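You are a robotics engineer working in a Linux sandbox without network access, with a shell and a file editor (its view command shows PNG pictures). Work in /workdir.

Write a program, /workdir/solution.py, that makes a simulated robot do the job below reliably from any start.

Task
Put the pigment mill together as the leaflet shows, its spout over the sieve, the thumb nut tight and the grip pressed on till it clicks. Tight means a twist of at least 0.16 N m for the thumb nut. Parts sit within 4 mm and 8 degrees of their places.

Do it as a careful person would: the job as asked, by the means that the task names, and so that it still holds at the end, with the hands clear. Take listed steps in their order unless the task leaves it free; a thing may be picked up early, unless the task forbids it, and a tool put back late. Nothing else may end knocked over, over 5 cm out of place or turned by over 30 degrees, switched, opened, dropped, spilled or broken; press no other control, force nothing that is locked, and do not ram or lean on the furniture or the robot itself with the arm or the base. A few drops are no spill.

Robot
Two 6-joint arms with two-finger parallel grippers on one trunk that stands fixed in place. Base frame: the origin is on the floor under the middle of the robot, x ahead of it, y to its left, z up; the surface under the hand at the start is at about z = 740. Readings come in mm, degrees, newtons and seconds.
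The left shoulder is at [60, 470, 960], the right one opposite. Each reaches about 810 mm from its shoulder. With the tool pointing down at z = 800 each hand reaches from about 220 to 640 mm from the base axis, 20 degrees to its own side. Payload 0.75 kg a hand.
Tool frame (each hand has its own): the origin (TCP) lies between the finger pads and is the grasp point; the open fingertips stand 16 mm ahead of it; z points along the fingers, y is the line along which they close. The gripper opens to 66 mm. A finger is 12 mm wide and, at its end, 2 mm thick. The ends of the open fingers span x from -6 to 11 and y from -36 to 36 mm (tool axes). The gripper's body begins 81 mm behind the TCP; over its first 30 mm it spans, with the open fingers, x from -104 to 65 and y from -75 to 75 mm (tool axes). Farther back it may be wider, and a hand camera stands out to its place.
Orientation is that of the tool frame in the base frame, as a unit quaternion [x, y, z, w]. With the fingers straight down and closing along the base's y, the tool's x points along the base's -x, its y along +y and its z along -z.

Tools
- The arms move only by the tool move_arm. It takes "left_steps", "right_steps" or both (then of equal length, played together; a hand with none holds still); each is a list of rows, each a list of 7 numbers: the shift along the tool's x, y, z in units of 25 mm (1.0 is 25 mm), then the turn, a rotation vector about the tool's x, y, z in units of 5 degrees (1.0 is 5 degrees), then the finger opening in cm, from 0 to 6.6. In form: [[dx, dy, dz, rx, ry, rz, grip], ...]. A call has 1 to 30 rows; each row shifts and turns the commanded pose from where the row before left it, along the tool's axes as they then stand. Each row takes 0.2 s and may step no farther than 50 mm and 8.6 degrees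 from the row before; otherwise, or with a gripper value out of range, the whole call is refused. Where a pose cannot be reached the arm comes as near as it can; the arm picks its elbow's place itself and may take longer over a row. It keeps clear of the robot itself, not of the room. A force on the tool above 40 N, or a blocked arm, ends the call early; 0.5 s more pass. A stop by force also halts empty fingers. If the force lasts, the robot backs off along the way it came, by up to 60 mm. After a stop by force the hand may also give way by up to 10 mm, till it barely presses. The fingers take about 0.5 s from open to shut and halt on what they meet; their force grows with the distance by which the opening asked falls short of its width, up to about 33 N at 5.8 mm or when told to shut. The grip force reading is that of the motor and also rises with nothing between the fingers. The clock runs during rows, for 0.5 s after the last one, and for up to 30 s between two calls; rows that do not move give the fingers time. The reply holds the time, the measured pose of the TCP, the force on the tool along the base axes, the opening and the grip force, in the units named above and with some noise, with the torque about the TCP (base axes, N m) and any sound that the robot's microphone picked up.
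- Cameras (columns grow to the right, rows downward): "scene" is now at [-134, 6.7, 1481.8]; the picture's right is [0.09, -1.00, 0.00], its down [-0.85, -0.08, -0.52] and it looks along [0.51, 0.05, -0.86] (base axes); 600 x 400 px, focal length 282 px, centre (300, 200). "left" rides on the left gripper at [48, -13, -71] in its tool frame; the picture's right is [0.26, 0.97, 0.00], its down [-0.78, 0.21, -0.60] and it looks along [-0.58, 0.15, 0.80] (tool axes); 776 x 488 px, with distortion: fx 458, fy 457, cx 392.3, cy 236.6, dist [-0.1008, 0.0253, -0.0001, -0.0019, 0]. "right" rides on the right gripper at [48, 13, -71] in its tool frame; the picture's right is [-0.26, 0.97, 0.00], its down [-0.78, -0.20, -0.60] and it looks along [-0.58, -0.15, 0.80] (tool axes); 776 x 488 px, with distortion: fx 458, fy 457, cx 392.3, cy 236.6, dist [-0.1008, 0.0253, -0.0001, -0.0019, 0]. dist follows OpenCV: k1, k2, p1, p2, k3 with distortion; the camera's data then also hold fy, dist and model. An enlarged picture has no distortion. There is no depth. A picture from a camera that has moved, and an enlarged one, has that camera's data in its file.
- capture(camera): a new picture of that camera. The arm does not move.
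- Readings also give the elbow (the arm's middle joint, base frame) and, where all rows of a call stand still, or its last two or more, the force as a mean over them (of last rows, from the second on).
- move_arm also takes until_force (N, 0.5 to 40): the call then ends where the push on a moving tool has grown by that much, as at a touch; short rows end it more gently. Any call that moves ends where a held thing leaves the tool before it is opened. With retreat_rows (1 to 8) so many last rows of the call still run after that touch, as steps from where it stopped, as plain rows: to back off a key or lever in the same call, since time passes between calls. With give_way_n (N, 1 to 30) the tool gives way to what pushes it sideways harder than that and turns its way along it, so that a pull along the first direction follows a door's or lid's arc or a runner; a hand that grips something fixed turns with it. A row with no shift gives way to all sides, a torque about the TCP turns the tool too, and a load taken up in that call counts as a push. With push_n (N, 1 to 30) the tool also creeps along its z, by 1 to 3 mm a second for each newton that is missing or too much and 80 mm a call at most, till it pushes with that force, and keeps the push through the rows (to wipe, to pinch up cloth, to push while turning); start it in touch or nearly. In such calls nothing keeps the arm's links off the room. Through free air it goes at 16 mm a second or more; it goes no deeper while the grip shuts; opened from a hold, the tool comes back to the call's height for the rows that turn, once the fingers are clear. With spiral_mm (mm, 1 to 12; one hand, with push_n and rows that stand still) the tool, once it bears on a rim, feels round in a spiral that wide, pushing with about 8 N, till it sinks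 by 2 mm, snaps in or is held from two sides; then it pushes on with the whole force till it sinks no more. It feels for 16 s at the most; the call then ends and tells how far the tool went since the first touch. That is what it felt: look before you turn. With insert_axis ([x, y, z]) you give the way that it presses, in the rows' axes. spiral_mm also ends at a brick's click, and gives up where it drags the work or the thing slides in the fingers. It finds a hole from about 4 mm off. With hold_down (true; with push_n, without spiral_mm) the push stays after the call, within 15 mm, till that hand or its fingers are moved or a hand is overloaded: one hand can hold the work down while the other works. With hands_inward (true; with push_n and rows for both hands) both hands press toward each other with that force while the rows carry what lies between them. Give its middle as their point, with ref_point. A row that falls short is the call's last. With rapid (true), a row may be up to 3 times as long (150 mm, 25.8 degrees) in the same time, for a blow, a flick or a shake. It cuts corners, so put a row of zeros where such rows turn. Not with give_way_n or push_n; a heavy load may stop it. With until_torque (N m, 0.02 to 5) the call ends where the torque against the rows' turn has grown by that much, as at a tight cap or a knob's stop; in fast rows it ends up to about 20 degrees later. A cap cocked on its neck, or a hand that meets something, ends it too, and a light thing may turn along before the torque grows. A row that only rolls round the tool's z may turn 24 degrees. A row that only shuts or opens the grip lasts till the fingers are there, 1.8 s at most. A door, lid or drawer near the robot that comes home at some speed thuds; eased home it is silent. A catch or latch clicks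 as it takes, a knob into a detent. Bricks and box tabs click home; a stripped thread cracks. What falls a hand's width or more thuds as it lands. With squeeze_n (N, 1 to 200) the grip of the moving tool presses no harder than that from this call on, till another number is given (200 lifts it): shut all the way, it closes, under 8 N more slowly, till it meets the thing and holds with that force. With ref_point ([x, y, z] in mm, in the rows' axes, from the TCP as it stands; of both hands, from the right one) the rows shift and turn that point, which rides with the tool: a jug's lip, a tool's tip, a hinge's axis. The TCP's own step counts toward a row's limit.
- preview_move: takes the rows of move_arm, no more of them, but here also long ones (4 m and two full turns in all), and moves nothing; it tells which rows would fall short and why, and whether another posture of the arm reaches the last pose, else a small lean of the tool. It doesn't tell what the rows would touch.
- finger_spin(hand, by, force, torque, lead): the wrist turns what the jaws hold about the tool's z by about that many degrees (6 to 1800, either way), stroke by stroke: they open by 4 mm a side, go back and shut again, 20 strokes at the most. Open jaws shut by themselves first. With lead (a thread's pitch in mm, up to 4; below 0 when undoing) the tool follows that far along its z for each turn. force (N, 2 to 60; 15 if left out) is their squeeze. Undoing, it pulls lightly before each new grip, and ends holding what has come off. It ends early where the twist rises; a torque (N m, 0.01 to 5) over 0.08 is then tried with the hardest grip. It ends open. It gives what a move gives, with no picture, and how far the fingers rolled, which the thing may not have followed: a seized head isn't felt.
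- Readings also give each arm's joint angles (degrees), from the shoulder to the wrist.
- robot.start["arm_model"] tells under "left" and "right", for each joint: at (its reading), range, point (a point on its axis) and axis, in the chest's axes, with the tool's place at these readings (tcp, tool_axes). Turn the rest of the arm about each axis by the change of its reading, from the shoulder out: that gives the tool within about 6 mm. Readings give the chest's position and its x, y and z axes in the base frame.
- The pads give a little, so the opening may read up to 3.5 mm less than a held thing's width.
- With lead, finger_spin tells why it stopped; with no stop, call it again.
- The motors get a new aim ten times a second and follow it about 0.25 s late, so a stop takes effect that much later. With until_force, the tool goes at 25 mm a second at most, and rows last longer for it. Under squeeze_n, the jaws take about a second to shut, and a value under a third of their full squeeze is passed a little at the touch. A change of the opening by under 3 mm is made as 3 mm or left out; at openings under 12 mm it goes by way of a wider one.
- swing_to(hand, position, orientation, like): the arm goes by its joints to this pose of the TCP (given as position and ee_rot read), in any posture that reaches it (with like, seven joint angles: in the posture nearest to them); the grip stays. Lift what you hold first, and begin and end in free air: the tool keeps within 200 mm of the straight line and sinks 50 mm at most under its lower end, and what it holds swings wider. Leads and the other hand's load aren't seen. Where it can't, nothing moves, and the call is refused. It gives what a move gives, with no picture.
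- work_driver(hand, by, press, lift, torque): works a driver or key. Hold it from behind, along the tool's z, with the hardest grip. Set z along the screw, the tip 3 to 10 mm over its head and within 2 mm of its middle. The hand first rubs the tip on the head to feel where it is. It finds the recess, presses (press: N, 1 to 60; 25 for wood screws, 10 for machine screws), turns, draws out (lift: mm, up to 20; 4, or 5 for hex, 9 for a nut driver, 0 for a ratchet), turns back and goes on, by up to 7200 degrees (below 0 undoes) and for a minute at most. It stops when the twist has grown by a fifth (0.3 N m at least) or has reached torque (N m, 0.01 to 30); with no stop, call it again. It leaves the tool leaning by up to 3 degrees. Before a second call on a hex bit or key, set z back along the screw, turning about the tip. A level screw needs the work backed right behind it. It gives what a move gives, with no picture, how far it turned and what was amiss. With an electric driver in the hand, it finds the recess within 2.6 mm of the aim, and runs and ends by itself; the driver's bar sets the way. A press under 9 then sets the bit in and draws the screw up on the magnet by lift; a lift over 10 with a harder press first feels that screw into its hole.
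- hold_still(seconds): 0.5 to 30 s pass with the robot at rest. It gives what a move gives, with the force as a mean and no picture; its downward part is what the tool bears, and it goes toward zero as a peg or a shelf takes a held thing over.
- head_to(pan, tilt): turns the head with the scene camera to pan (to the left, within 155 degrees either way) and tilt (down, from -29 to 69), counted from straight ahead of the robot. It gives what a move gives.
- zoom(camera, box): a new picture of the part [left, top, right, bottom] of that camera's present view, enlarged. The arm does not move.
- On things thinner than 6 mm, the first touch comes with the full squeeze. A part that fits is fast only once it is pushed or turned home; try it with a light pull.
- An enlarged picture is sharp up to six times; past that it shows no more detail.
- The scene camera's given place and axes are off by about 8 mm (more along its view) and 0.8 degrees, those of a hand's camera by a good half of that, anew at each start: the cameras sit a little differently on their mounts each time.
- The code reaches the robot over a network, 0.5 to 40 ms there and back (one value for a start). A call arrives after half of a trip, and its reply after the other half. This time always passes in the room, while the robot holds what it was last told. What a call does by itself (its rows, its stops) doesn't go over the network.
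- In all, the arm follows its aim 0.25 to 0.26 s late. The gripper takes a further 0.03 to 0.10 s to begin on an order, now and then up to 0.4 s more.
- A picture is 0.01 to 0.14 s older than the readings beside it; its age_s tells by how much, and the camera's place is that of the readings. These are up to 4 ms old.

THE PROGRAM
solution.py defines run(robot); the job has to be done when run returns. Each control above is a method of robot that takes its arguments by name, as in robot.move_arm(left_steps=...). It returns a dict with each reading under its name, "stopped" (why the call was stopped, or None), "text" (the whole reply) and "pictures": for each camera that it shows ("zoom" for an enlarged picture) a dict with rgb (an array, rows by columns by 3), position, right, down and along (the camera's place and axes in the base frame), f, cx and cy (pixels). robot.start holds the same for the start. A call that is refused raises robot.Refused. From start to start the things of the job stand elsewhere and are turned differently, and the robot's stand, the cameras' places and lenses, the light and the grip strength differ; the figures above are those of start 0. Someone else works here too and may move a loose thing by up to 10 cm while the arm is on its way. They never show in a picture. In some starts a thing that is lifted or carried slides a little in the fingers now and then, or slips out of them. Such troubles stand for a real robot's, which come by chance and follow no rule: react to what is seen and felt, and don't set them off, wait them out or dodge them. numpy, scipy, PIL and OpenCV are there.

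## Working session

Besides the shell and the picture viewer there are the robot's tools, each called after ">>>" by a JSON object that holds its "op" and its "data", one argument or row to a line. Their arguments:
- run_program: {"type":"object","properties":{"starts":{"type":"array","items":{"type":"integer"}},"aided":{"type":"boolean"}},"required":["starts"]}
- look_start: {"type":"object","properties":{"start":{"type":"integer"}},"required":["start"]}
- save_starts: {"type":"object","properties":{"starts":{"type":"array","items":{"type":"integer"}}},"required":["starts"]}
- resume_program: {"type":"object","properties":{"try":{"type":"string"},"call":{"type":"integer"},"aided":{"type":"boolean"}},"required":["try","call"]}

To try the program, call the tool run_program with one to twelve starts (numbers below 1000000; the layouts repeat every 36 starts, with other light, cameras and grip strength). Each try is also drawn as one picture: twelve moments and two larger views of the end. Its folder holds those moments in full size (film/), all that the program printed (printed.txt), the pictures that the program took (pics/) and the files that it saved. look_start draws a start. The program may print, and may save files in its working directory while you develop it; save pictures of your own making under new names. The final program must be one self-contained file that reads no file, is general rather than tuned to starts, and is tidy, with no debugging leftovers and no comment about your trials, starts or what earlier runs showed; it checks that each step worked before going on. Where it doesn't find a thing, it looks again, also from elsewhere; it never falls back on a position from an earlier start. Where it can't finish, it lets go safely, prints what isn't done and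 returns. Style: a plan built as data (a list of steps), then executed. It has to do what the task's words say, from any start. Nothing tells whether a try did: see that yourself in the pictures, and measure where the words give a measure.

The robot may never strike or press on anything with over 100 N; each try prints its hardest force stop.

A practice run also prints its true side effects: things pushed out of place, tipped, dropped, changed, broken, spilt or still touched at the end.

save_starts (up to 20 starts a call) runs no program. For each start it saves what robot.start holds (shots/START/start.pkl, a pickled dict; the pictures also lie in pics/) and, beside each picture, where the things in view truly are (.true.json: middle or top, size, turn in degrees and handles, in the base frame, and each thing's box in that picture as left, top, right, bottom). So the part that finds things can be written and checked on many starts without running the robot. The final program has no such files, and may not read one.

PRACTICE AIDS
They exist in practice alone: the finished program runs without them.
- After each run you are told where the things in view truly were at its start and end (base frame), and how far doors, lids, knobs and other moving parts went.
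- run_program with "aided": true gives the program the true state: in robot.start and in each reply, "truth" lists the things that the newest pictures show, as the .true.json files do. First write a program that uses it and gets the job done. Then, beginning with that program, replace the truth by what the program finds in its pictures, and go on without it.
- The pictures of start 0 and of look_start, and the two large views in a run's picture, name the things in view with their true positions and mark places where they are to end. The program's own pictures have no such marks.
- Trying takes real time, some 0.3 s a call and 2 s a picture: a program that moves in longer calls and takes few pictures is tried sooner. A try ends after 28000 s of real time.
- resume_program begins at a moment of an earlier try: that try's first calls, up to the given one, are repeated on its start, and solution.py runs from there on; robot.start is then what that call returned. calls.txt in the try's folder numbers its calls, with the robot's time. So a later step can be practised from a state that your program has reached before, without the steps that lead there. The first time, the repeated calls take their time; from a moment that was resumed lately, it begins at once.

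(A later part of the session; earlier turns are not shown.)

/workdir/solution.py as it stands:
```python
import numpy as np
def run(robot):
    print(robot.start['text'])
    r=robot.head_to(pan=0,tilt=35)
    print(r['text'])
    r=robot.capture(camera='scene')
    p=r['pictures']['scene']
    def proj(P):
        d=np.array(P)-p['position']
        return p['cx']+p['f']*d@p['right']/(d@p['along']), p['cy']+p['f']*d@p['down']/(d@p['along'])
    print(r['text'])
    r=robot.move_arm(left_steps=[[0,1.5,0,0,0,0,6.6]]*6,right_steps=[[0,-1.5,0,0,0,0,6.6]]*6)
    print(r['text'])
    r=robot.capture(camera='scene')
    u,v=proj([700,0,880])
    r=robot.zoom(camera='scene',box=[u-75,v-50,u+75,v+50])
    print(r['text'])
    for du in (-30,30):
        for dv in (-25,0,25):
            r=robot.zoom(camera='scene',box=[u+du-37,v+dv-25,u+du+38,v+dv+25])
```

>>> {"op": "run_program", "data": {
  "starts": [0]
}}

```text
start 0: the program ran to its end; ended at 4 s after 11 calls; force stops 0; side effects: none; picture: runs/002_start0/film.png
truly, at the start (base frame, mm): china cup middle [609.0, -310.0, 764.0], turned -23.0 degrees; brass sieve middle [334.0, -283.0, 762.0], turned -4.0 degrees; copper pan middle [576.0, 361.0, 763.0], turned -155.0 degrees; grey bed stone middle [401.0, 375.0, 768.0], turned -9.0 degrees; red runner stone middle [392.0, 284.0, 769.0], turned -3.0 degrees; crank arm middle [539.0, -253.0, 780.0], turned -90.0 degrees; brass collar middle [399.0, 147.0, 759.0], turned 20.0 degrees; thumb nut middle [385.0, -376.0, 760.0], turned 138.0 degrees; wooden grip middle [285.0, -219.0, 761.0], turned 146.0 degrees; mill stand middle [474.0, 0.0, 835.0], turned -90.0 degrees; mill work board middle [444.0, 5.0, 751.0], turned -90.0 degrees
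truly, at the end (base frame, mm): china cup middle [609.0, -310.0, 764.0], turned -23.0 degrees; brass sieve middle [334.0, -283.0, 762.0], turned -4.0 degrees; copper pan middle [576.0, 361.0, 763.0], turned -155.0 degrees; grey bed stone middle [401.0, 375.0, 768.0], turned -9.0 degrees; red runner stone middle [392.0, 284.0, 769.0], turned -3.0 degrees; crank arm middle [539.0, -253.0, 780.0], turned -90.0 degrees; brass collar middle [399.0, 147.0, 759.0], turned 20.0 degrees; thumb nut middle [385.0, -376.0, 760.0], turned 138.0 degrees; wooden grip middle [285.0, -219.0, 761.0], turned 146.0 degrees; blue work t-shirt middle [482.0, 552.0, 784.0], its own corners (two of the hem, then the upper outer ends) [[576.0, 560.0, 744.0], [472.0, 533.0, 742.0], [563.0, 681.0, 752.0], [551.0, 493.0, 741.0]], the middle of its top edge [372.0, 584.0, 744.0], 12% lying open
t: 0.0
left_position: [319.0, 153.0, 1045.1]
left_ee_rot: [0.002, 1.0, 0.007, -0.007]
left_force: [-0.3, -0.7, -0.5]
left_ft_torque: [-0.01, 0.04, -0.02]
left_width: 65.9
left_grasp_force: 0.1
left_joint angles: [50.7, 10.5, 0.0, 79.4, 0.1, 91.3, 50.5]
left_elbow: [132.0, 382.0, 1243.9]
right_position: [279.1, -73.3, 1045.4]
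right_ee_rot: [-0.002, 1.0, -0.009, -0.005]
right_force: [0.4, 0.7, 0.2]
right_ft_torque: [0.0, 0.0, -0.02]
right_width: 65.9
right_grasp_force: 0.0
right_joint angles: [61.1, 20.0, 0.0, 65.5, 0.1, 95.7, 60.8]
right_elbow: [137.0, -331.0, 1222.1]
chest position: [0.0, 0.1, 960.2]
chest axes: [[1.0, 0.0, 0.0], [0.0, 1.0, 0.0], [0.0, 0.0, 1.0]]
head pan, tilt: [5.2, 58.9]
t: 1.4
left_position: [318.8, 153.1, 1045.2]
left_ee_rot: [0.002, 1.0, 0.008, -0.008]
left_force: [-1.0, 2.0, -1.4]
left_ft_torque: [-0.02, -0.09, 0.0]
left_width: 65.9
left_grasp_force: 0.0
left_joint angles: [50.7, 10.5, 0.0, 79.4, 0.2, 91.4, 50.5]
left_elbow: [132.0, 382.0, 1243.9]
right_position: [279.5, -73.6, 1045.3]
right_ee_rot: [-0.002, 1.0, -0.01, -0.004]
right_force: [1.2, 1.2, 1.2]
right_ft_torque: [0.0, 0.03, 0.02]
right_width: 65.9
right_grasp_force: 0.0
right_joint angles: [61.1, 20.0, 0.0, 65.5, -0.1, 95.7, 60.8]
right_elbow: [137.0, -331.0, 1222.1]
chest position: [0.0, 0.1, 960.2]
chest axes: [[1.0, 0.0, 0.0], [0.0, 1.0, 0.0], [0.0, 0.0, 1.0]]
head pan, tilt: [0.1, 35.0]
taken
t: 3.2
left_position: [321.8, 373.9, 1045.7]
left_ee_rot: [0.0, 1.0, 0.004, -0.01]
left_force: [5.2, -3.4, 1.9]
left_ft_torque: [-0.03, -0.06, 0.1]
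left_width: 65.9
left_grasp_force: 0.1
left_joint angles: [20.1, -14.3, 0.0, 108.1, 0.1, 87.4, 20.0]
left_elbow: [44.9, 475.8, 1265.0]
right_position: [279.9, -296.8, 1051.5]
right_ee_rot: [-0.003, 1.0, -0.004, -0.006]
right_force: [3.6, 3.3, 1.5]
right_ft_torque: [0.01, -0.05, -0.06]
right_width: 65.9
right_grasp_force: 0.0
right_joint angles: [38.2, -14.4, 0.0, 107.1, 0.0, 88.2, 37.9]
right_elbow: [47.0, -480.1, 1264.9]
left joints allow a turn about the tool's z of: [190.0, -150.0]
right joints allow a turn about the tool's z of: [130.0, -210.0]
chest position: [0.0, 0.1, 960.2]
chest axes: [[1.0, 0.0, 0.0], [0.0, 1.0, 0.0], [0.0, 0.0, 1.0]]
head pan, tilt: [0.1, 35.0]
4.00 times; it has an f, cx and cy of its own
```

```bash
cd /workdir; ls -R runs/002_start0; cat runs/002_start0/calls.txt; cat runs/002_start0/pics/*zoom*.json | head -3; python3 -c "
from PIL import Image
import glob
for f in sorted(glob.glob('runs/002_start0/pics/*.png')): print(f,Image.open(f).size)"
```

```text
runs/002_start0:
calls.txt
film
film.png
pics
printed.txt
solution.py

runs/002_start0/film:
00_0s.png
01_0s.png
02_1s.png
03_1s.png
04_1s.png
05_1s.png
06_3s.png
07_3s.png
08_3s.png
09_3s.png
10_4s.png
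11_4s.png

runs/002_start0/pics:
000_left.json
000_left.png
000_right.json
000_right.png
000_scene.json
000_scene.png
002_scene.json
002_scene.png
004_scene.json
004_scene.png
005_zoom.json
005_zoom.png
006_zoom.json
006_zoom.png
007_zoom.json
007_zoom.png
008_zoom.json
008_zoom.png
009_zoom.json
009_zoom.png
010_zoom.json
010_zoom.png
011_zoom.json
011_zoom.png
1 1.4 s head_to
2 1.4 s capture
3 3.2 s move_arm
4 3.2 s capture
5 3.3 s zoom
6 3.3 s zoom
7 3.4 s zoom
8 3.4 s zoom
9 3.5 s zoom
10 3.5 s zoom
11 3.6 s zoom
{"position": [-110.4, 0.2, 1517.8], "right": [0.0014, -1.0, 0.0], "down": [-0.5738, -0.0008, -0.819], "along": [0.819, 0.0012, -0.5738], "f": 1128.9, "cx": 298.4, "cy": 137.2, "age_s": 0.133}{"position": [-110.4, 0.2, 1517.8], "right": [0.0014, -1.0, 0.0], "down": [-0.5738, -0.0008, -0.819], "along": [0.819, 0.0011, -0.5738], "f": 2257.7, "cx": 532.8, "cy": 274.4, "age_s": 0.106}{"position": [-110.3, 0.2, 1517.8], "right": [0.0014, -1.0, 0.0], "down": [-0.5738, -0.0008, -0.819], "along": [0.819, 0.0012, -0.5738], "f": 2257.7, "cx": 532.8, "cy": 74.4, "age_s": 0.133}{"position": [-110.3, 0.2, 1517.8], "right": [0.0014, -1.0, 0.0], "down": [-0.5738, -0.0008, -0.819], "along": [0.819, 0.0012, -0.5738], "f": 2257.7, "cx": 532.8, "cy": -125.6, "age_s": 0.116}{"position": [-110.3, 0.2, 1517.8], "right": [0.0014, -1.0, 0.0], "down": [-0.5738, -0.0008, -0.819], "along": [0.819, 0.0012, -0.5738], "f": 2257.7, "cx": 52.8, "cy": 274.4, "age_s": 0.133}{"position": [-110.3, 0.2, 1517.8], "right": [0.0014, -1.0, 0.0], "down": [-0.5738, -0.0008, -0.819], "along": [0.819, 0.0012, -0.5738], "f": 2257.7, "cx": 52.8, "cy": 74.4, "age_s": 0.126}{"position": [-110.3, 0.2, 1517.8], "right": [0.0014, -1.0, 0.0], "down": [-0.5738, -0.0008, -0.819], "along": [0.819, 0.0012, -0.5738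], "f": 2257.7, "cx": 52.8, "cy": -125.6, "age_s": 0.133}runs/002_start0/pics/000_left.png (776, 488)
runs/002_start0/pics/000_right.png (776, 488)
runs/002_start0/pics/000_scene.png (600, 400)
runs/002_start0/pics/002_scene.png (600, 400)
runs/002_start0/pics/004_scene.png (600, 400)
runs/002_start0/pics/005_zoom.png (600, 400)
runs/002_start0/pics/006_zoom.png (600, 400)
runs/002_start0/pics/007_zoom.png (600, 400)
runs/002_start0/pics/008_zoom.png (600, 400)
runs/002_start0/pics/009_zoom.png (600, 400)
runs/002_start0/pics/010_zoom.png (600, 400)
runs/002_start0/pics/011_zoom.png (600, 400)
```

```bash
cd /workdir; python3 -c "
from PIL import Image
W=Image.new('RGB',(1080,800))
for i,(x,y) in enumerate([(0,0),(0,200),(0,400),(480,0),(480,200),(480,400)]):
    W.paste(Image.open(f'runs/002_start0/pics/{6+i:03d}_zoom.png'),(x,y))
W.resize((1890,1400),Image.LANCZOS).save('leaf.png')
"
```

```text
(no output)
```

View /workdir/leaf.png

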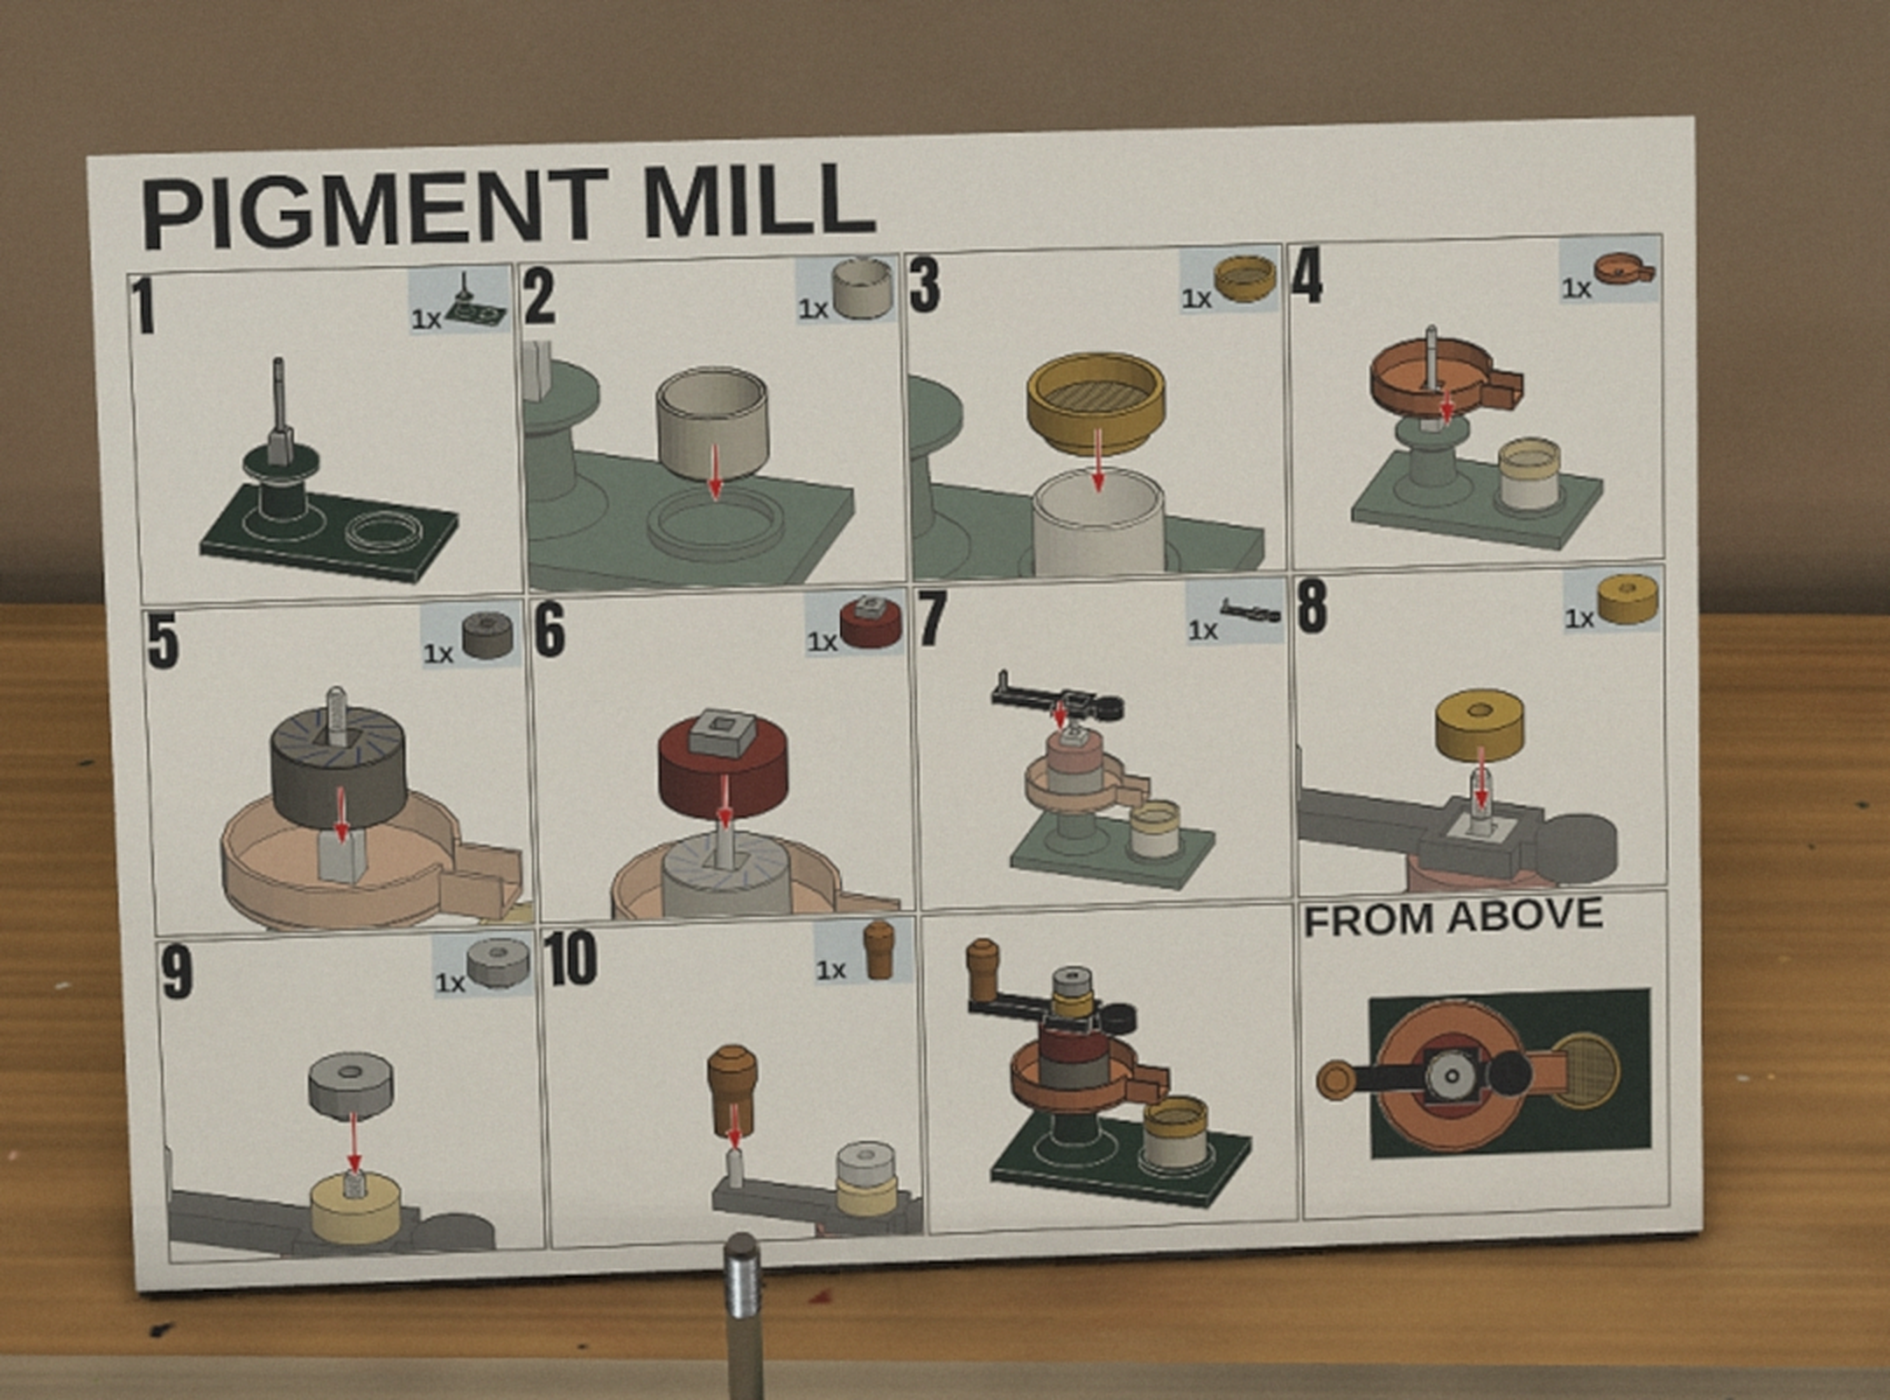

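View /workdir/runs/002_start0/film.png

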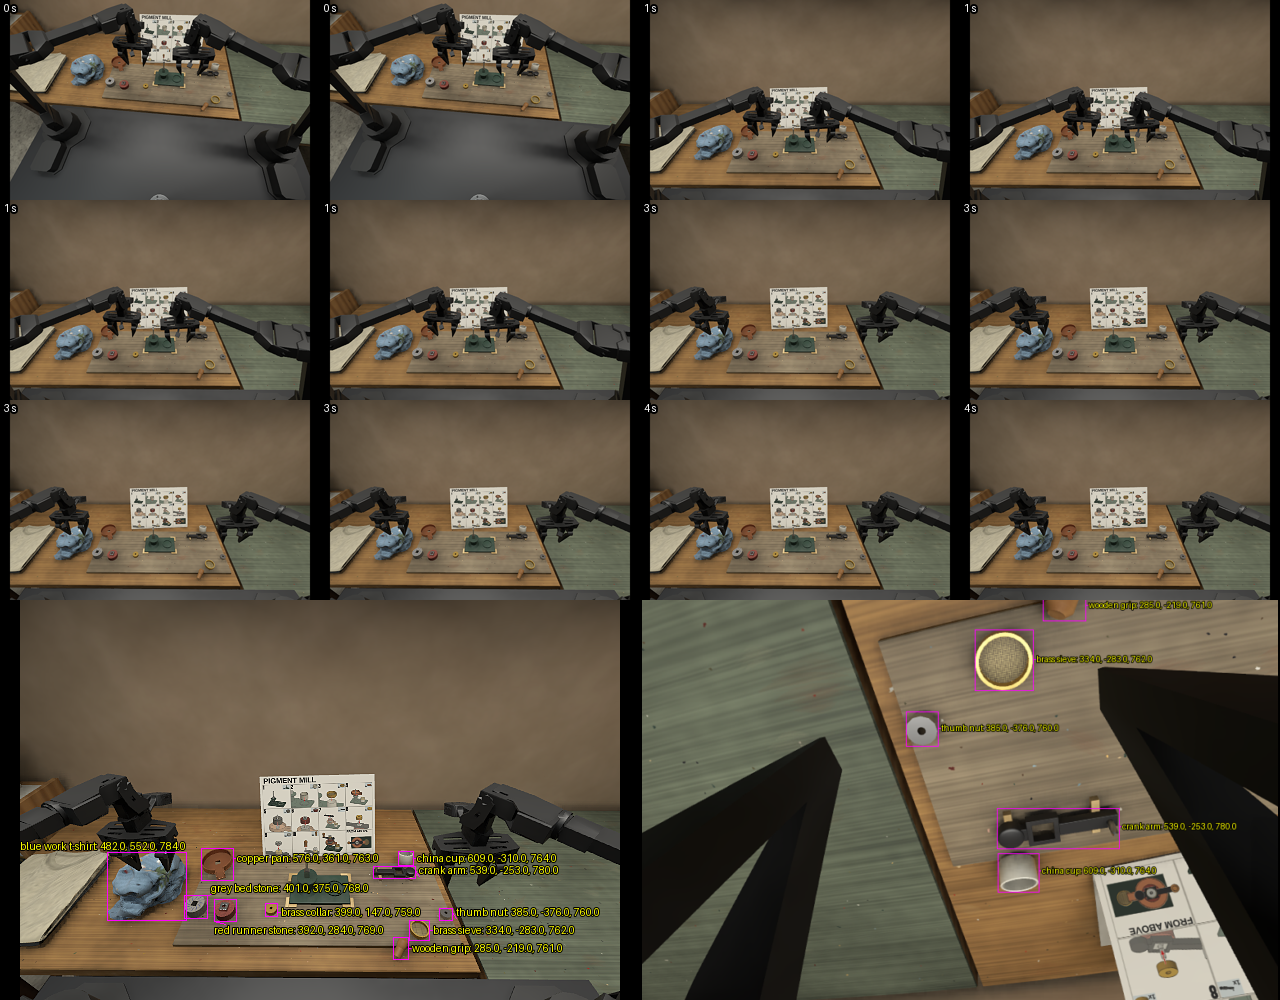

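```bash
cd /workdir; mkdir -p dev; cat > dev/base.py <<'E'
import numpy as np, pickle
from scipy.spatial.transform import Rotation as Rot
def Rz(d): return Rot.from_euler('z',d,degrees=True).as_matrix()
def Ry(d): return Rot.from_euler('y',d,degrees=True).as_matrix()
def Rx(d): return Rot.from_euler('x',d,degrees=True).as_matrix()
DOWN=np.diag([-1.,1,-1])
class Arm:
    def __init__(s,robot,h):
        s.r=robot;s.h=h;s.last=robot.start
        s.p,s.R=s.read(); s.g=6.6
    def read(s):
        return np.array(s.last[s.h+'_position']),Rot.from_quat(s.last[s.h+'_ee_rot']).as_matrix()
    def rows(s,p,R,g,step=40,ast=8):
        p0,R0=s.p,s.R
        rv=Rot.from_matrix(R0.T@R).as_rotvec()
        n=max(1,int(np.ceil(np.linalg.norm(p-p0)/step)),int(np.ceil(np.degrees(np.linalg.norm(rv))/ast)))
        out=[]
        for i in range(n):
            Ri=R0@Rot.from_rotvec(rv*i/n).as_matrix()
            out.append([*(Ri.T@(p-p0)/n/25),*(np.degrees(rv)/n/5),g])
        return [[float(x) for x in r] for r in out]
    def go(s,p,R=None,g=None,step=40,ast=8,hold=0,**kw):
        p=np.array(p,float); R=s.R if R is None else R; g=s.g if g is None else g
        rows=s.rows(p,R,g,step,ast)+[[0,0,0,0,0,0,g]]*hold
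        for i in range(0,len(rows),30):
            s.last=s.r.move_arm(**{s.h+'_steps':rows[i:i+30]},**kw)
        s.p,s.R,s.g=p,R,g
        return s.last
def project(p,P):
    d=np.array(P)-p['position']
    return p['cx']+p['f']*d@p['right']/(d@p['along']), p['cy']+p['f']*d@p['down']/(d@p['along'])
E
cat dev/base.py > solution.py; cat >> solution.py <<'E'
def run(robot):
    print(robot.start['truth'])
    L,Rr=Arm(robot,'left'),Arm(robot,'right')
    L.go([320,400,1045],DOWN); r=Rr.go([320,-400,1045],DOWN)
    print(r.keys(), r['pictures'].keys())
    robot.head_to(pan=0,tilt=50)
    r=robot.capture(camera='scene'); p=r['pictures']['scene']
    T={t['name']:t for t in r['truth']['things']} if isinstance(r['truth'],dict) else {t['name']:t for t in r['truth']}
    print(r['truth'])
    u,v=project(p,[474,0,820]); robot.zoom(camera='scene',box=[u-50,v-33,u+50,v+33])
    for A,names in ((L,['copper pan','grey bed stone','red runner stone','brass collar','mill stand']),(Rr,['china cup','brass sieve','crank arm','thumb nut','wooden grip'])):
        for n in names:
            c=np.array(T[n]['centre'])
            for k,(tilt,dist) in enumerate(((0,70),(35,70))):
                R=Ry(tilt)@DOWN
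                d=dist+(70 if n=='mill stand' else 0)
                r=A.go(c-R[:,2]*d+[0,0,0],R)
                print(n,k,np.round(A.p,1),A.read()[0],np.degrees(Rot.from_matrix(A.read()[1]@R.T).as_rotvec()).round(1),r['stopped'],list(r['pictures']))
                r=robot.capture(camera=A.h)
            A.go(A.p+[0,0,80],DOWN)
        A.go([320,400 if A is L else -400,1045],DOWN)
E
```

```text
(no output)
```

>>> {"op": "run_program", "data": {
  "starts": [13],
  "aided": true
}}

```text
start 13: the program crashed; ended at 24 s after 25 calls; force stops 0; side effects: none; picture: runs/003_start13/film.png
truly, at the start (base frame, mm): china cup middle [318.0, -202.0, 769.0], turned -153.0 degrees; brass sieve middle [307.0, 10.0, 762.0], turned -121.0 degrees; copper pan middle [507.0, 254.0, 763.0], turned 105.0 degrees; grey bed stone middle [388.0, 370.0, 768.0], turned 5.0 degrees; red runner stone middle [357.0, 230.0, 769.0], turned 116.0 degrees; crank arm middle [539.0, -253.0, 780.0], turned -90.0 degrees; brass collar middle [344.0, 145.0, 759.0], turned -165.0 degrees; thumb nut middle [314.0, -86.0, 760.0], turned 107.0 degrees; wooden grip middle [442.0, -378.0, 765.0], turned -107.0 degrees; mill stand middle [474.0, 0.0, 835.0], turned -90.0 degrees; mill work board middle [444.0, 5.0, 751.0], turned -90.0 degrees; mill leaflet middle [736.0, -15.0, 873.0], turned -84.0 degrees; blue work t-shirt middle [482.0, 552.0, 784.0], its own corners (two of the hem, then the upper outer ends) [[576.0, 560.0, 744.0], [472.0, 533.0, 742.0], [563.0, 681.0, 752.0], [551.0, 493.0, 741.0]], the middle of its top edge [372.0, 584.0, 744.0], 12% lying open
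truly, at the end (base frame, mm): china cup middle [318.0, -202.0, 769.0], turned -153.0 degrees; brass sieve middle [307.0, 10.0, 762.0], turned -121.0 degrees; copper pan middle [507.0, 254.0, 763.0], turned 105.0 degrees; grey bed stone middle [388.0, 370.0, 768.0], turned 5.0 degrees; red runner stone middle [357.0, 230.0, 769.0], turned 116.0 degrees; crank arm middle [539.0, -253.0, 780.0], turned -90.0 degrees; brass collar middle [344.0, 145.0, 759.0], turned -165.0 degrees; thumb nut middle [314.0, -86.0, 760.0], turned 107.0 degrees; wooden grip middle [442.0, -378.0, 765.0], turned -107.0 degrees; mill stand middle [474.0, 0.0, 835.0], turned -90.0 degrees; mill work board middle [444.0, 5.0, 751.0], turned -90.0 degrees; mill leaflet middle [736.0, -15.0, 873.0], turned -84.0 degrees; blue work t-shirt middle [482.0, 552.0, 784.0], its own corners (two of the hem, then the upper outer ends) [[576.0, 560.0, 744.0], [472.0, 533.0, 742.0], [563.0, 681.0, 752.0], [551.0, 493.0, 741.0]], the middle of its top edge [372.0, 584.0, 744.0], 12% lying open
786.0]}, {'name': 'brass sieve', 'centre': [307.0, 10.0, 762.0], 'size': [52.0, 52.0, 20.0], 'yaw': -121.0, 'tilt': 0, 'foot_top_z': [752.0, 772.0]}, {'name': 'copper pan', 'centre': [507.0, 254.0, 763.0], 'size': [130.0, 104.0, 23.0], 'yaw': 105.0, 'tilt': 0, 'foot_top_z': [752.0, 775.0]}, {'name': 'grey bed stone', 'centre': [388.0, 370.0, 768.0], 'size': [57.0, 57.0, 32.0], 'yaw': 5.0, 'tilt': 0, 'foot_top_z': [752.0, 784.0]}, {'name': 'red runner stone', 'centre': [357.0, 230.0, 769.0], 'size': [58.0, 55.0, 34.0], 'yaw': 116.0, 'tilt': 0, 'foot_top_z': [752.0, 786.0]}, {'name': 'crank arm', 'centre': [539.0, -253.0, 780.0], 'size': [143.0, 38.0, 36.0], 'yaw': -90.0, 'tilt': 0, 'foot_top_z': [762.0, 798.0]}, {'name':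 'brass collar', 'centre': [344.0, 145.0, 759.0], 'size': [34.0, 32.0, 14.0], 'yaw': -165.0, 'tilt': 0, 'foot_top_z': [752.0, 766.0]}, {'name': 'thumb nut', 'centre': [314.0, -86.0, 760.0], 'size': [32.0, 30.0, 17.0], 'yaw': 107.0, 'tilt': 0, 'foot_top_z': [752.0, 769.0]}, {'name': 'wooden grip', 'centre': [442.0, -378.0, 765.0], 'size': [27.0, 27.0, 50.0], 'yaw': -107.0, 'tilt': 84, 'foot_top_z': [749.0, 781.0]}, {'name': 'blue work t-shirt', 'centre': [482.0, 552.0, 784.0], 'corners': [[397.0, 653.0, 742.0], [419.0, 477.0, 801.0], [572.0, 481.0, 743.0], [547.0, 700.0, 747.0]], 'top_z': 884.0, 'own_corners': [[576.0, 560.0, 744.0], [472.0, 533.0, 742.0], [563.0, 681.0, 752.0], [551.0, 493.0, 741.0]], 'lies_open': 0.12, 'neck': [372.0, 584.0, 744.0]}]
copper pan 0 [507. 254. 833.] [505.5 256.9 833. ] [-0.3  0.5  0. ] None []
copper pan 1 [547.2 254.  820.3] [536.1 252.2 823.4] [-0.4 -9.9 -0.2] None []
grey bed stone 0 [388. 370. 838.] [377.8 368.  813.5] [-0.7 -9.3  0.1] None []
grey bed stone 1 [428.2 370.  825.3] [414.9 367.8 810. ] [ -0.4 -10.   -0.2] None []
red runner stone 0 [357. 230. 839.] [343.5 233.  813.3] [ 0.1 -9.8 -0.1] None []
red runner stone 1 [397.2 230.  826.3] [386.  230.3 807.6] [ -0.4 -10.3   0.4] None []
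brass collar 0 [344. 145. 829.] [334.2 149.4 800.2] [-0.1 -9.6 -0.1] None []
brass collar 1 [384.2 145.  816.3] [375.7 147.4 794. ] [  0.1 -10.4  -0. ] None []
Traceback (most recent call last):
  File "solution.py", line 44, in run
    c=np.array(T[n]['centre'])
               ~^^^
KeyError: 'mill stand'
```

```bash
cd /workdir; head -c 5000 runs/003_start13/printed.txt; cat > dev/mont.py <<'E'
import sys,glob
from PIL import Image, ImageDraw
def mont(files,out,cols=3,w=None):
    ims=[Image.open(f).convert('RGB') for f in files]
    w=w or 1960//cols
    ims=[im.resize((w,int(im.height*w/im.width)),Image.LANCZOS) for im in ims]
    h=max(im.height for im in ims)
    W=Image.new('RGB',(w*cols,h*((len(ims)+cols-1)//cols)))
    for i,(im,f) in enumerate(zip(ims,files)):
        ImageDraw.Draw(im).text((4,4),f.split('/')[-1],fill=(0,255,0))
        W.paste(im,(w*(i%cols),h*(i//cols)))
    W.save(out)
if __name__=='__main__':
    mont(sys.argv[3:],sys.argv[1],int(sys.argv[2]))
E
python3 dev/mont.py m.png 3 $(ls runs/003_start13/pics/*.png | tail -9)
```

```text
[{'name': 'china cup', 'centre': [318.0, -202.0, 769.0], 'size': [50.0, 50.0, 34.0], 'yaw': -153.0, 'tilt': 0, 'foot_top_z': [752.0, 786.0]}, {'name': 'brass sieve', 'centre': [307.0, 10.0, 762.0], 'size': [52.0, 52.0, 20.0], 'yaw': -121.0, 'tilt': 0, 'foot_top_z': [752.0, 772.0]}, {'name': 'copper pan', 'centre': [507.0, 254.0, 763.0], 'size': [130.0, 104.0, 23.0], 'yaw': 105.0, 'tilt': 0, 'foot_top_z': [752.0, 775.0]}, {'name': 'grey bed stone', 'centre': [388.0, 370.0, 768.0], 'size': [57.0, 57.0, 32.0], 'yaw': 5.0, 'tilt': 0, 'foot_top_z': [752.0, 784.0]}, {'name': 'red runner stone', 'centre': [357.0, 230.0, 769.0], 'size': [58.0, 55.0, 34.0], 'yaw': 116.0, 'tilt': 0, 'foot_top_z': [752.0, 786.0]}, {'name': 'crank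 arm', 'centre': [539.0, -253.0, 780.0], 'size': [143.0, 38.0, 36.0], 'yaw': -90.0, 'tilt': 0, 'foot_top_z': [762.0, 798.0]}, {'name': 'brass collar', 'centre': [344.0, 145.0, 759.0], 'size': [34.0, 32.0, 14.0], 'yaw': -165.0, 'tilt': 0, 'foot_top_z': [752.0, 766.0]}, {'name': 'thumb nut', 'centre': [314.0, -86.0, 760.0], 'size': [32.0, 30.0, 17.0], 'yaw': 107.0, 'tilt': 0, 'foot_top_z': [752.0, 769.0]}, {'name': 'wooden grip', 'centre': [442.0, -378.0, 765.0], 'size': [27.0, 27.0, 50.0], 'yaw': -107.0, 'tilt': 84, 'foot_top_z': [749.0, 781.0]}, {'name': 'mill stand', 'centre': [474.0, 0.0, 835.0], 'size': [190.0, 110.0, 167.0], 'yaw': -90.0, 'tilt': 0, 'foot_top_z': [752.0, 919.0]}, {'name': 'mill work board', 'centre': [444.0, 5.0, 751.0], 'size': [800.0, 300.0, 22.0], 'yaw': -90.0, 'tilt': 0, 'foot_top_z': [740.0, 762.0]}, {'name': 'mill leaflet', 'centre': [736.0, -15.0, 873.0], 'size': [420.0, 193.0, 265.0], 'yaw': -84.0, 'tilt': 0, 'foot_top_z': [740.0, 1005.0]}, {'name': 'blue work t-shirt', 'centre': [482.0, 552.0, 784.0], 'corners': [[397.0, 653.0, 742.0], [419.0, 477.0, 801.0], [572.0, 481.0, 743.0], [547.0, 700.0, 747.0]], 'top_z': 884.0, 'own_corners': [[576.0, 560.0, 744.0], [472.0, 533.0, 742.0], [563.0, 681.0, 752.0], [551.0, 493.0, 741.0]], 'lies_open': 0.12, 'neck': [372.0, 584.0, 744.0]}]
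dict_keys(['stopped', 'text', 't', 'left_position', 'left_ee_rot', 'left_force', 'left_ft_torque', 'left_width', 'left_grasp_force', 'left_joint angles', 'left_elbow', 'right_position', 'right_ee_rot', 'right_force', 'right_ft_torque', 'right_width', 'right_grasp_force', 'right_joint angles', 'right_elbow', "right joints allow a turn about the tool's z of", 'chest position', 'chest axes', 'head pan, tilt', 'truth', 'pictures']) dict_keys([])
[{'name': 'china cup', 'centre': [318.0, -202.0, 769.0], 'size': [50.0, 50.0, 34.0], 'yaw': -153.0, 'tilt': 0, 'foot_top_z': [752.0, 786.0]}, {'name': 'brass sieve', 'centre': [307.0, 10.0, 762.0], 'size': [52.0, 52.0, 20.0], 'yaw': -121.0, 'tilt': 0, 'foot_top_z': [752.0, 772.0]}, {'name': 'copper pan', 'centre': [507.0, 254.0, 763.0], 'size': [130.0, 104.0, 23.0], 'yaw': 105.0, 'tilt': 0, 'foot_top_z': [752.0, 775.0]}, {'name': 'grey bed stone', 'centre': [388.0, 370.0, 768.0], 'size': [57.0, 57.0, 32.0], 'yaw': 5.0, 'tilt': 0, 'foot_top_z': [752.0, 784.0]}, {'name': 'red runner stone', 'centre': [357.0, 230.0, 769.0], 'size': [58.0, 55.0, 34.0], 'yaw': 116.0, 'tilt': 0, 'foot_top_z': [752.0, 786.0]}, {'name': 'crank arm', 'centre': [539.0, -253.0, 780.0], 'size': [143.0, 38.0, 36.0], 'yaw': -90.0, 'tilt': 0, 'foot_top_z': [762.0, 798.0]}, {'name': 'brass collar', 'centre': [344.0, 145.0, 759.0], 'size': [34.0, 32.0, 14.0], 'yaw': -165.0, 'tilt': 0, 'foot_top_z': [752.0, 766.0]}, {'name': 'thumb nut', 'centre': [314.0, -86.0, 760.0], 'size': [32.0, 30.0, 17.0], 'yaw': 107.0, 'tilt': 0, 'foot_top_z': [752.0, 769.0]}, {'name': 'wooden grip', 'centre': [442.0, -378.0, 765.0], 'size': [27.0, 27.0, 50.0], 'yaw': -107.0, 'tilt': 84, 'foot_top_z': [749.0, 781.0]}, {'name': 'blue work t-shirt', 'centre': [482.0, 552.0, 784.0], 'corners': [[397.0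, 653.0, 742.0], [419.0, 477.0, 801.0], [572.0, 481.0, 743.0], [547.0, 700.0, 747.0]], 'top_z': 884.0, 'own_corners': [[576.0, 560.0, 744.0], [472.0, 533.0, 742.0], [563.0, 681.0, 752.0], [551.0, 493.0, 741.0]], 'lies_open': 0.12, 'neck': [372.0, 584.0, 744.0]}]
copper pan 0 [507. 254. 833.] [505.5 256.9 833. ] [-0.3  0.5  0. ] None []
copper pan 1 [547.2 254.  820.3] [536.1 252.2 823.4] [-0.4 -9.9 -0.2] None []
grey bed stone 0 [388. 370. 838.] [377.8 368.  813.5] [-0.7 -9.3  0.1] None []
grey bed stone 1 [428.2 370.  825.3] [414.9 367.8 810. ] [ -0.4 -10.   -0.2] None []
red runner stone 0 [357. 230. 839.] [343.5 233.  813.3] [ 0.1 -9.8 -0.1] None []
red runner stone 1 [397.2 230.  826.3] [386.  230.3 807.6] [ -0.4 -10.3   0.4] None []
brass collar 0 [344. 145. 829.] [334.2 149.4 800.2] [-0.1 -9.6 -0.1] None []
brass collar 1 [384.2 145.  816.3] [375.7 147.4 794. ] [  0.1 -10.4  -0. ] None []
Traceback (most recent call last):
```

View /workdir/m.png

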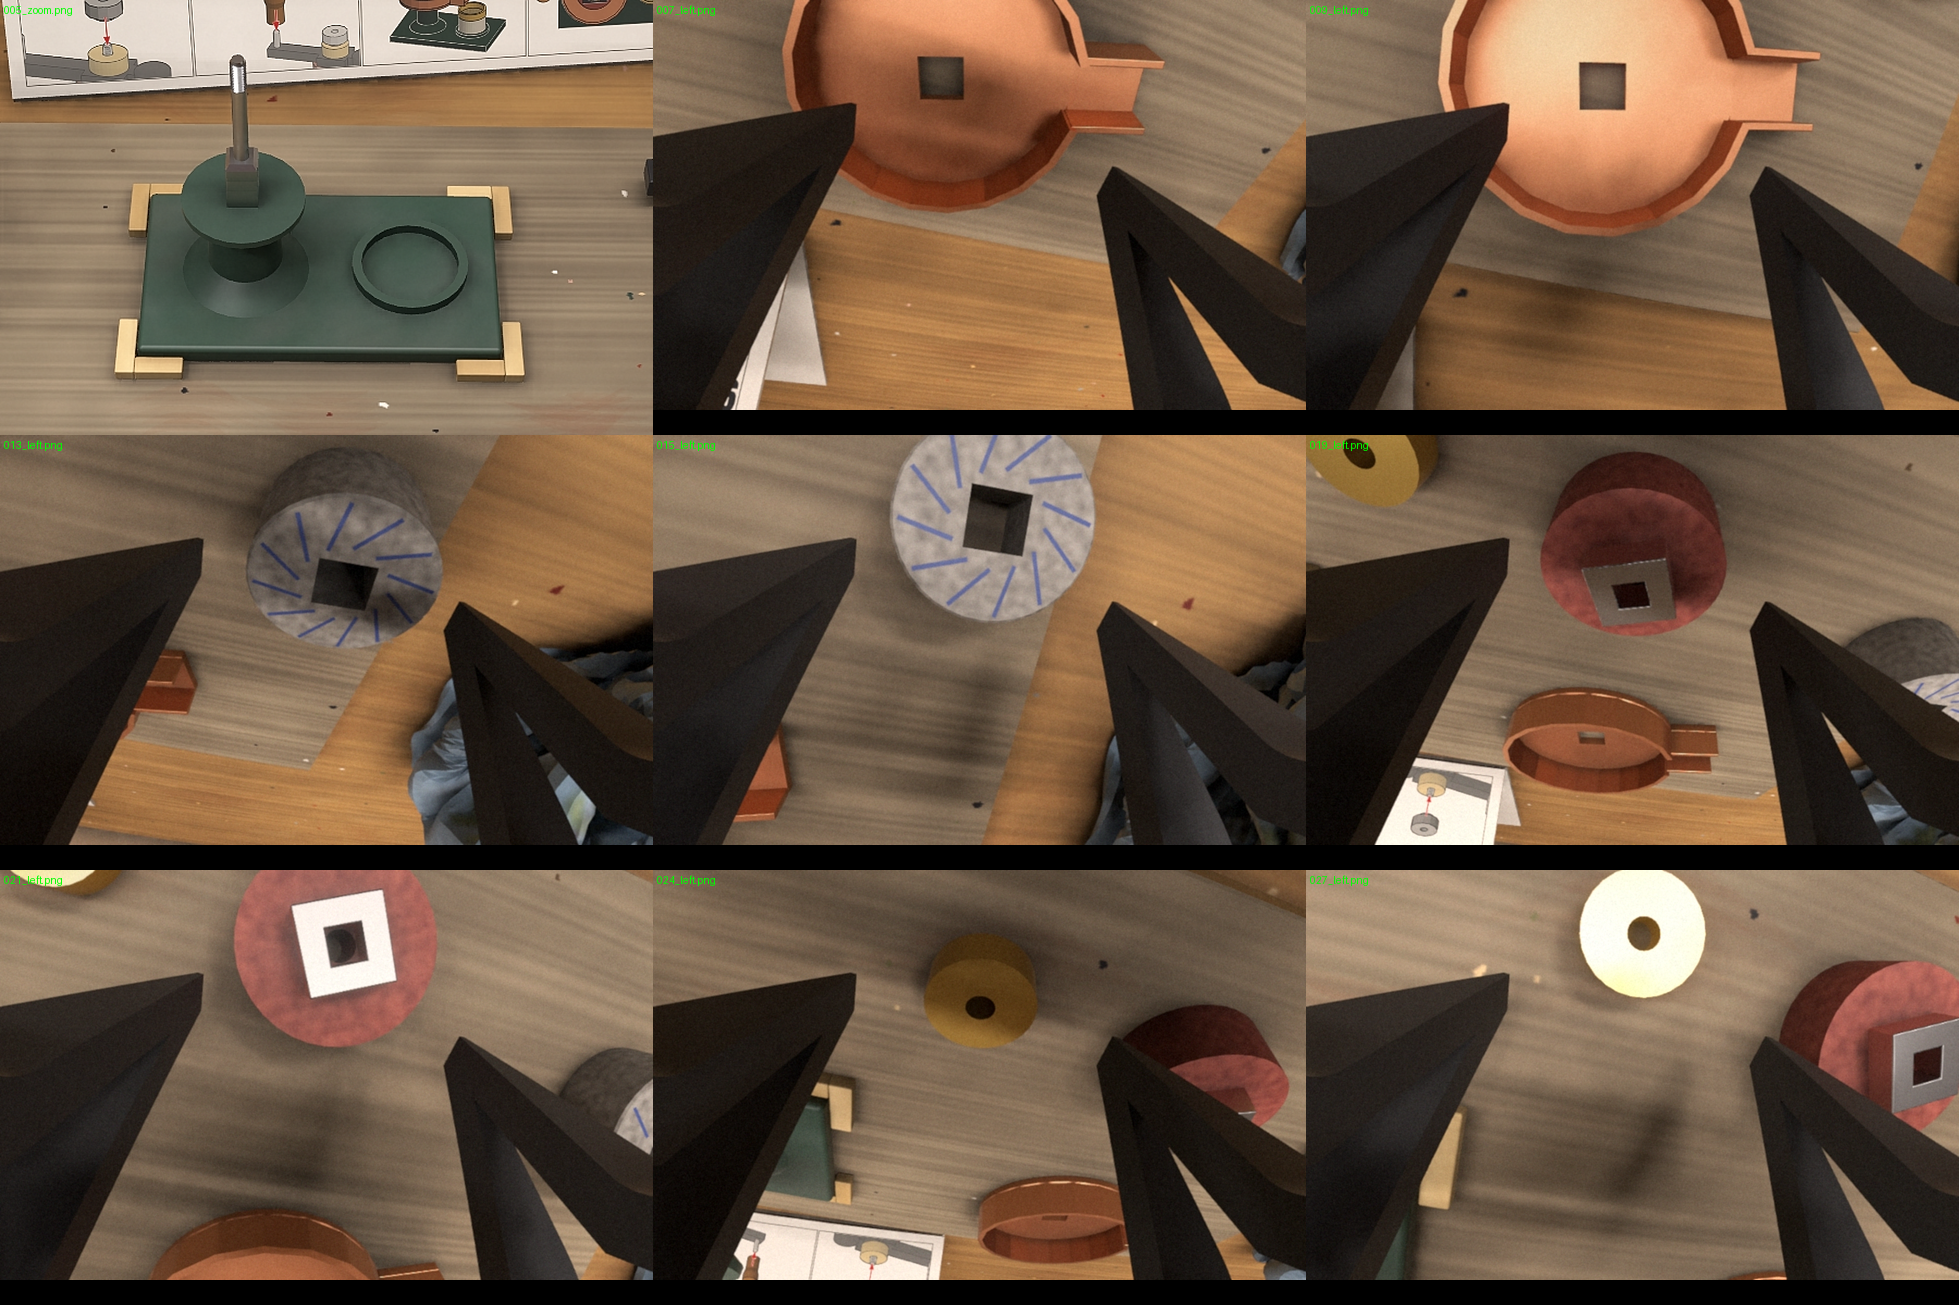

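```bash
cd /workdir
cat > dev/base.py <<'E'
import numpy as np, pickle, time
from scipy.spatial.transform import Rotation as Rot
def Rz(d): return Rot.from_euler('z',d,degrees=True).as_matrix()
def Ry(d): return Rot.from_euler('y',d,degrees=True).as_matrix()
def Rx(d): return Rot.from_euler('x',d,degrees=True).as_matrix()
DOWN=np.diag([-1.,1,-1])
def toolR(az,tilt,roll=0): return Rz(az)@Ry(-tilt)@DOWN@Rz(roll)
L1,L2,L3,OFF=305.85,300.,199.7,11.227
LO=np.array([-175,-104,2,-175,-105,-175.]);HI=np.array([175,70,178,175,126,175.])
def fk(h,q):
    s=-1 if h=='left' else 1
    S=np.array([60,-470.*s,960])
    A=Rz(s*q[0]); E=S+A@Ry(q[1]+OFF)@[0,0,L1]
    F=A@Ry(q[1]+q[2]); W=E+F@[0,0,L2]
    R=F@Rz(s*q[3])@Ry(q[4])@Rz(s*q[5])
    return W+R[:,2]*L3,R
def ik(h,p,R,like=None):
    s=-1 if h=='left' else 1
    S=np.array([60,-470.*s,960]); w=p-R[:,2]*L3-S
    d=np.linalg.norm(w)
    if d>L1+L2-1: return None
    az=np.degrees(np.arctan2(w[1],w[0])); el=np.degrees(np.arctan2(np.hypot(w[0],w[1]),w[2]))
    a=np.degrees(np.arccos((L1**2+d*d-L2**2)/(2*L1*d))); b=np.degrees(np.arccos((L2**2+d*d-L1**2)/(2*L2*d)))
    q1=el-a-OFF; q2=el+b-q1
    M=(Rz(az)@Ry(q1+q2)).T@R
    e=Rot.from_matrix(M).as_euler('ZYZ',degrees=True)
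    wr=lambda x:(x+180)%360-180
    c=[np.array([s*az,q1,q2,s*e[0],e[1],s*e[2]]),np.array([s*az,q1,q2,wr(s*e[0]+180),-e[1],wr(s*e[2]+180)])]
    if like is None: return c[0]
    return min(c,key=lambda q:np.abs(q-like).sum())
def q6(r,h): return np.delete(np.array(r[h+'_joint angles']),2)
class Arm:
    def __init__(s,robot,h):
        s.r=robot;s.h=h;s.last=robot.start
        s.p,s.R=s.read(); s.g=6.6; s.q=q6(s.last,h); s.log=[]
    def read(s):
        return np.array(s.last[s.h+'_position']),Rot.from_quat(s.last[s.h+'_ee_rot']).as_matrix()
    def send(s,poses,g=None,hold=0,**kw):
        g=s.g if g is None else g
        rows=[]
        for p,R in poses:
            rows.append([float(x) for x in (*(s.R.T@(p-s.p)/25),*(Rot.from_matrix(s.R.T@R).as_rotvec(degrees=True)/5),g)])
            s.p,s.R=p,R
        rows+=[[0,0,0,0,0,0,g]]*hold
        for i in range(0,len(rows),30):
            s.last=s.r.move_arm(**{s.h+'_steps':rows[i:i+30]},**kw)
        s.g=g; s.q=ik(s.h,s.p,s.R,s.q)
        return s.last
    def go(s,p,R=None,g=None,step=40,ast=8,hold=0,**kw):
        p=np.array(p,float); R=s.R if R is None else R
        rv=Rot.from_matrix(s.R.T@R).as_rotvec()
        n=max(1,int(np.ceil(np.linalg.norm(p-s.p)/step)),int(np.ceil(np.degrees(np.linalg.norm(rv))/ast)))
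        P=[(s.p+(p-s.p)*i/n,s.R@Rot.from_rotvec(rv*i/n).as_matrix()) for i in range(1,n+1)]
        if any(ik(s.h,*x) is None for x in P): print('unreachable',p); return None
        return s.send(P,g,hold,**kw)
def project(p,P):
    d=np.array(P)-p['position']
    return p['cx']+p['f']*d@p['right']/(d@p['along']), p['cy']+p['f']*d@p['down']/(d@p['along'])
E
python3 - <<'E'
import sys; sys.path.insert(0,'dev')
from base import *
np.set_printoptions(precision=2,suppress=True)
for s in range(0,20,3):
    d=pickle.load(open(f'shots/{s}/start.pkl','rb'))
    for h in ('left','right'):
        q=np.delete(d['arm_model'][h]['at'],2);p,R=fk(h,q)
        Rm=Rot.from_quat(d[h+'_ee_rot']).as_matrix()
        print(h,p-d[h+'_position'],Rot.from_matrix(R@Rm.T).as_rotvec(degrees=True),ik(h,p,R)-q, d['arm_model'][h]['point'][1])
E
```

```text
left [-0.23  0.13 -0.01] [0.01 0.06 0.02] [ 0. -0.  0.  0.  0.  0.] [60.0, 470.0, 0.0]
right [-0.14  0.12  0.08] [-0.02  0.09  0.04] [ 0. -0. -0. -0.  0. -0.] [60.0, -470.0, 0.0]
left [ 0.13  0.05 -0.11] [-0.01  0.03 -0.05] [-0. -0.  0. -0. -0. -0.] [60.0, 470.0, 0.0]
right [-0.32 -0.11  0.01] [-0.    0.01  0.09] [ 0.  0.  0.  0. -0.  0.] [60.0, -470.0, 0.0]
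left [-0.03  0.03  0.12] [0.   0.07 0.01] [-0.  0.  0. -0. -0. -0.] [60.0, 470.0, 0.0]
right [-0.04  0.14  0.01] [0.06 0.1  0.01] [-0.  0. -0.  0.  0.  0.] [60.0, -470.0, 0.0]
left [-0.19  0.15  0.01] [-0.01  0.01 -0.01] [-0.  0.  0.  0. -0. -0.] [60.0, 470.0, 0.0]
right [0.02 0.06 0.23] [-0.01  0.02  0.09] [ 0.  0. -0. -0. -0.  0.] [60.0, -470.0, 0.0]
left [ 0.04 -0.02  0.  ] [-0.04  0.05 -0.09] [ 0.  0. -0. -0.  0. -0.] [60.0, 470.0, 0.0]
right [ 0.06  0.06 -0.25] [ 0.02  0.09 -0.05] [ 0.  0.  0.  0. -0.  0.] [60.0, -470.0, 0.0]
left [-0.11 -0.14  0.13] [ 0.01  0.07 -0.03] [ 0.  0.  0. -0. -0.  0.] [60.0, 470.0, 0.0]
right [-0.08  0.03  0.11] [-0.04  0.02 -0.05] [ 0. -0.  0.  0.  0.  0.] [60.0, -470.0, 0.0]
left [-0.14 -0.1  -0.02] [ 0.02  0.08 -0.04] [-0.  0.  0. -0. -0. -0.] [60.0, 470.0, 0.0]
right [-0.12 -0.12  0.27] [0.07 0.1  0.06] [0. 0. 0. 0. 0. 0.] [60.0, -470.0, 0.0]
```

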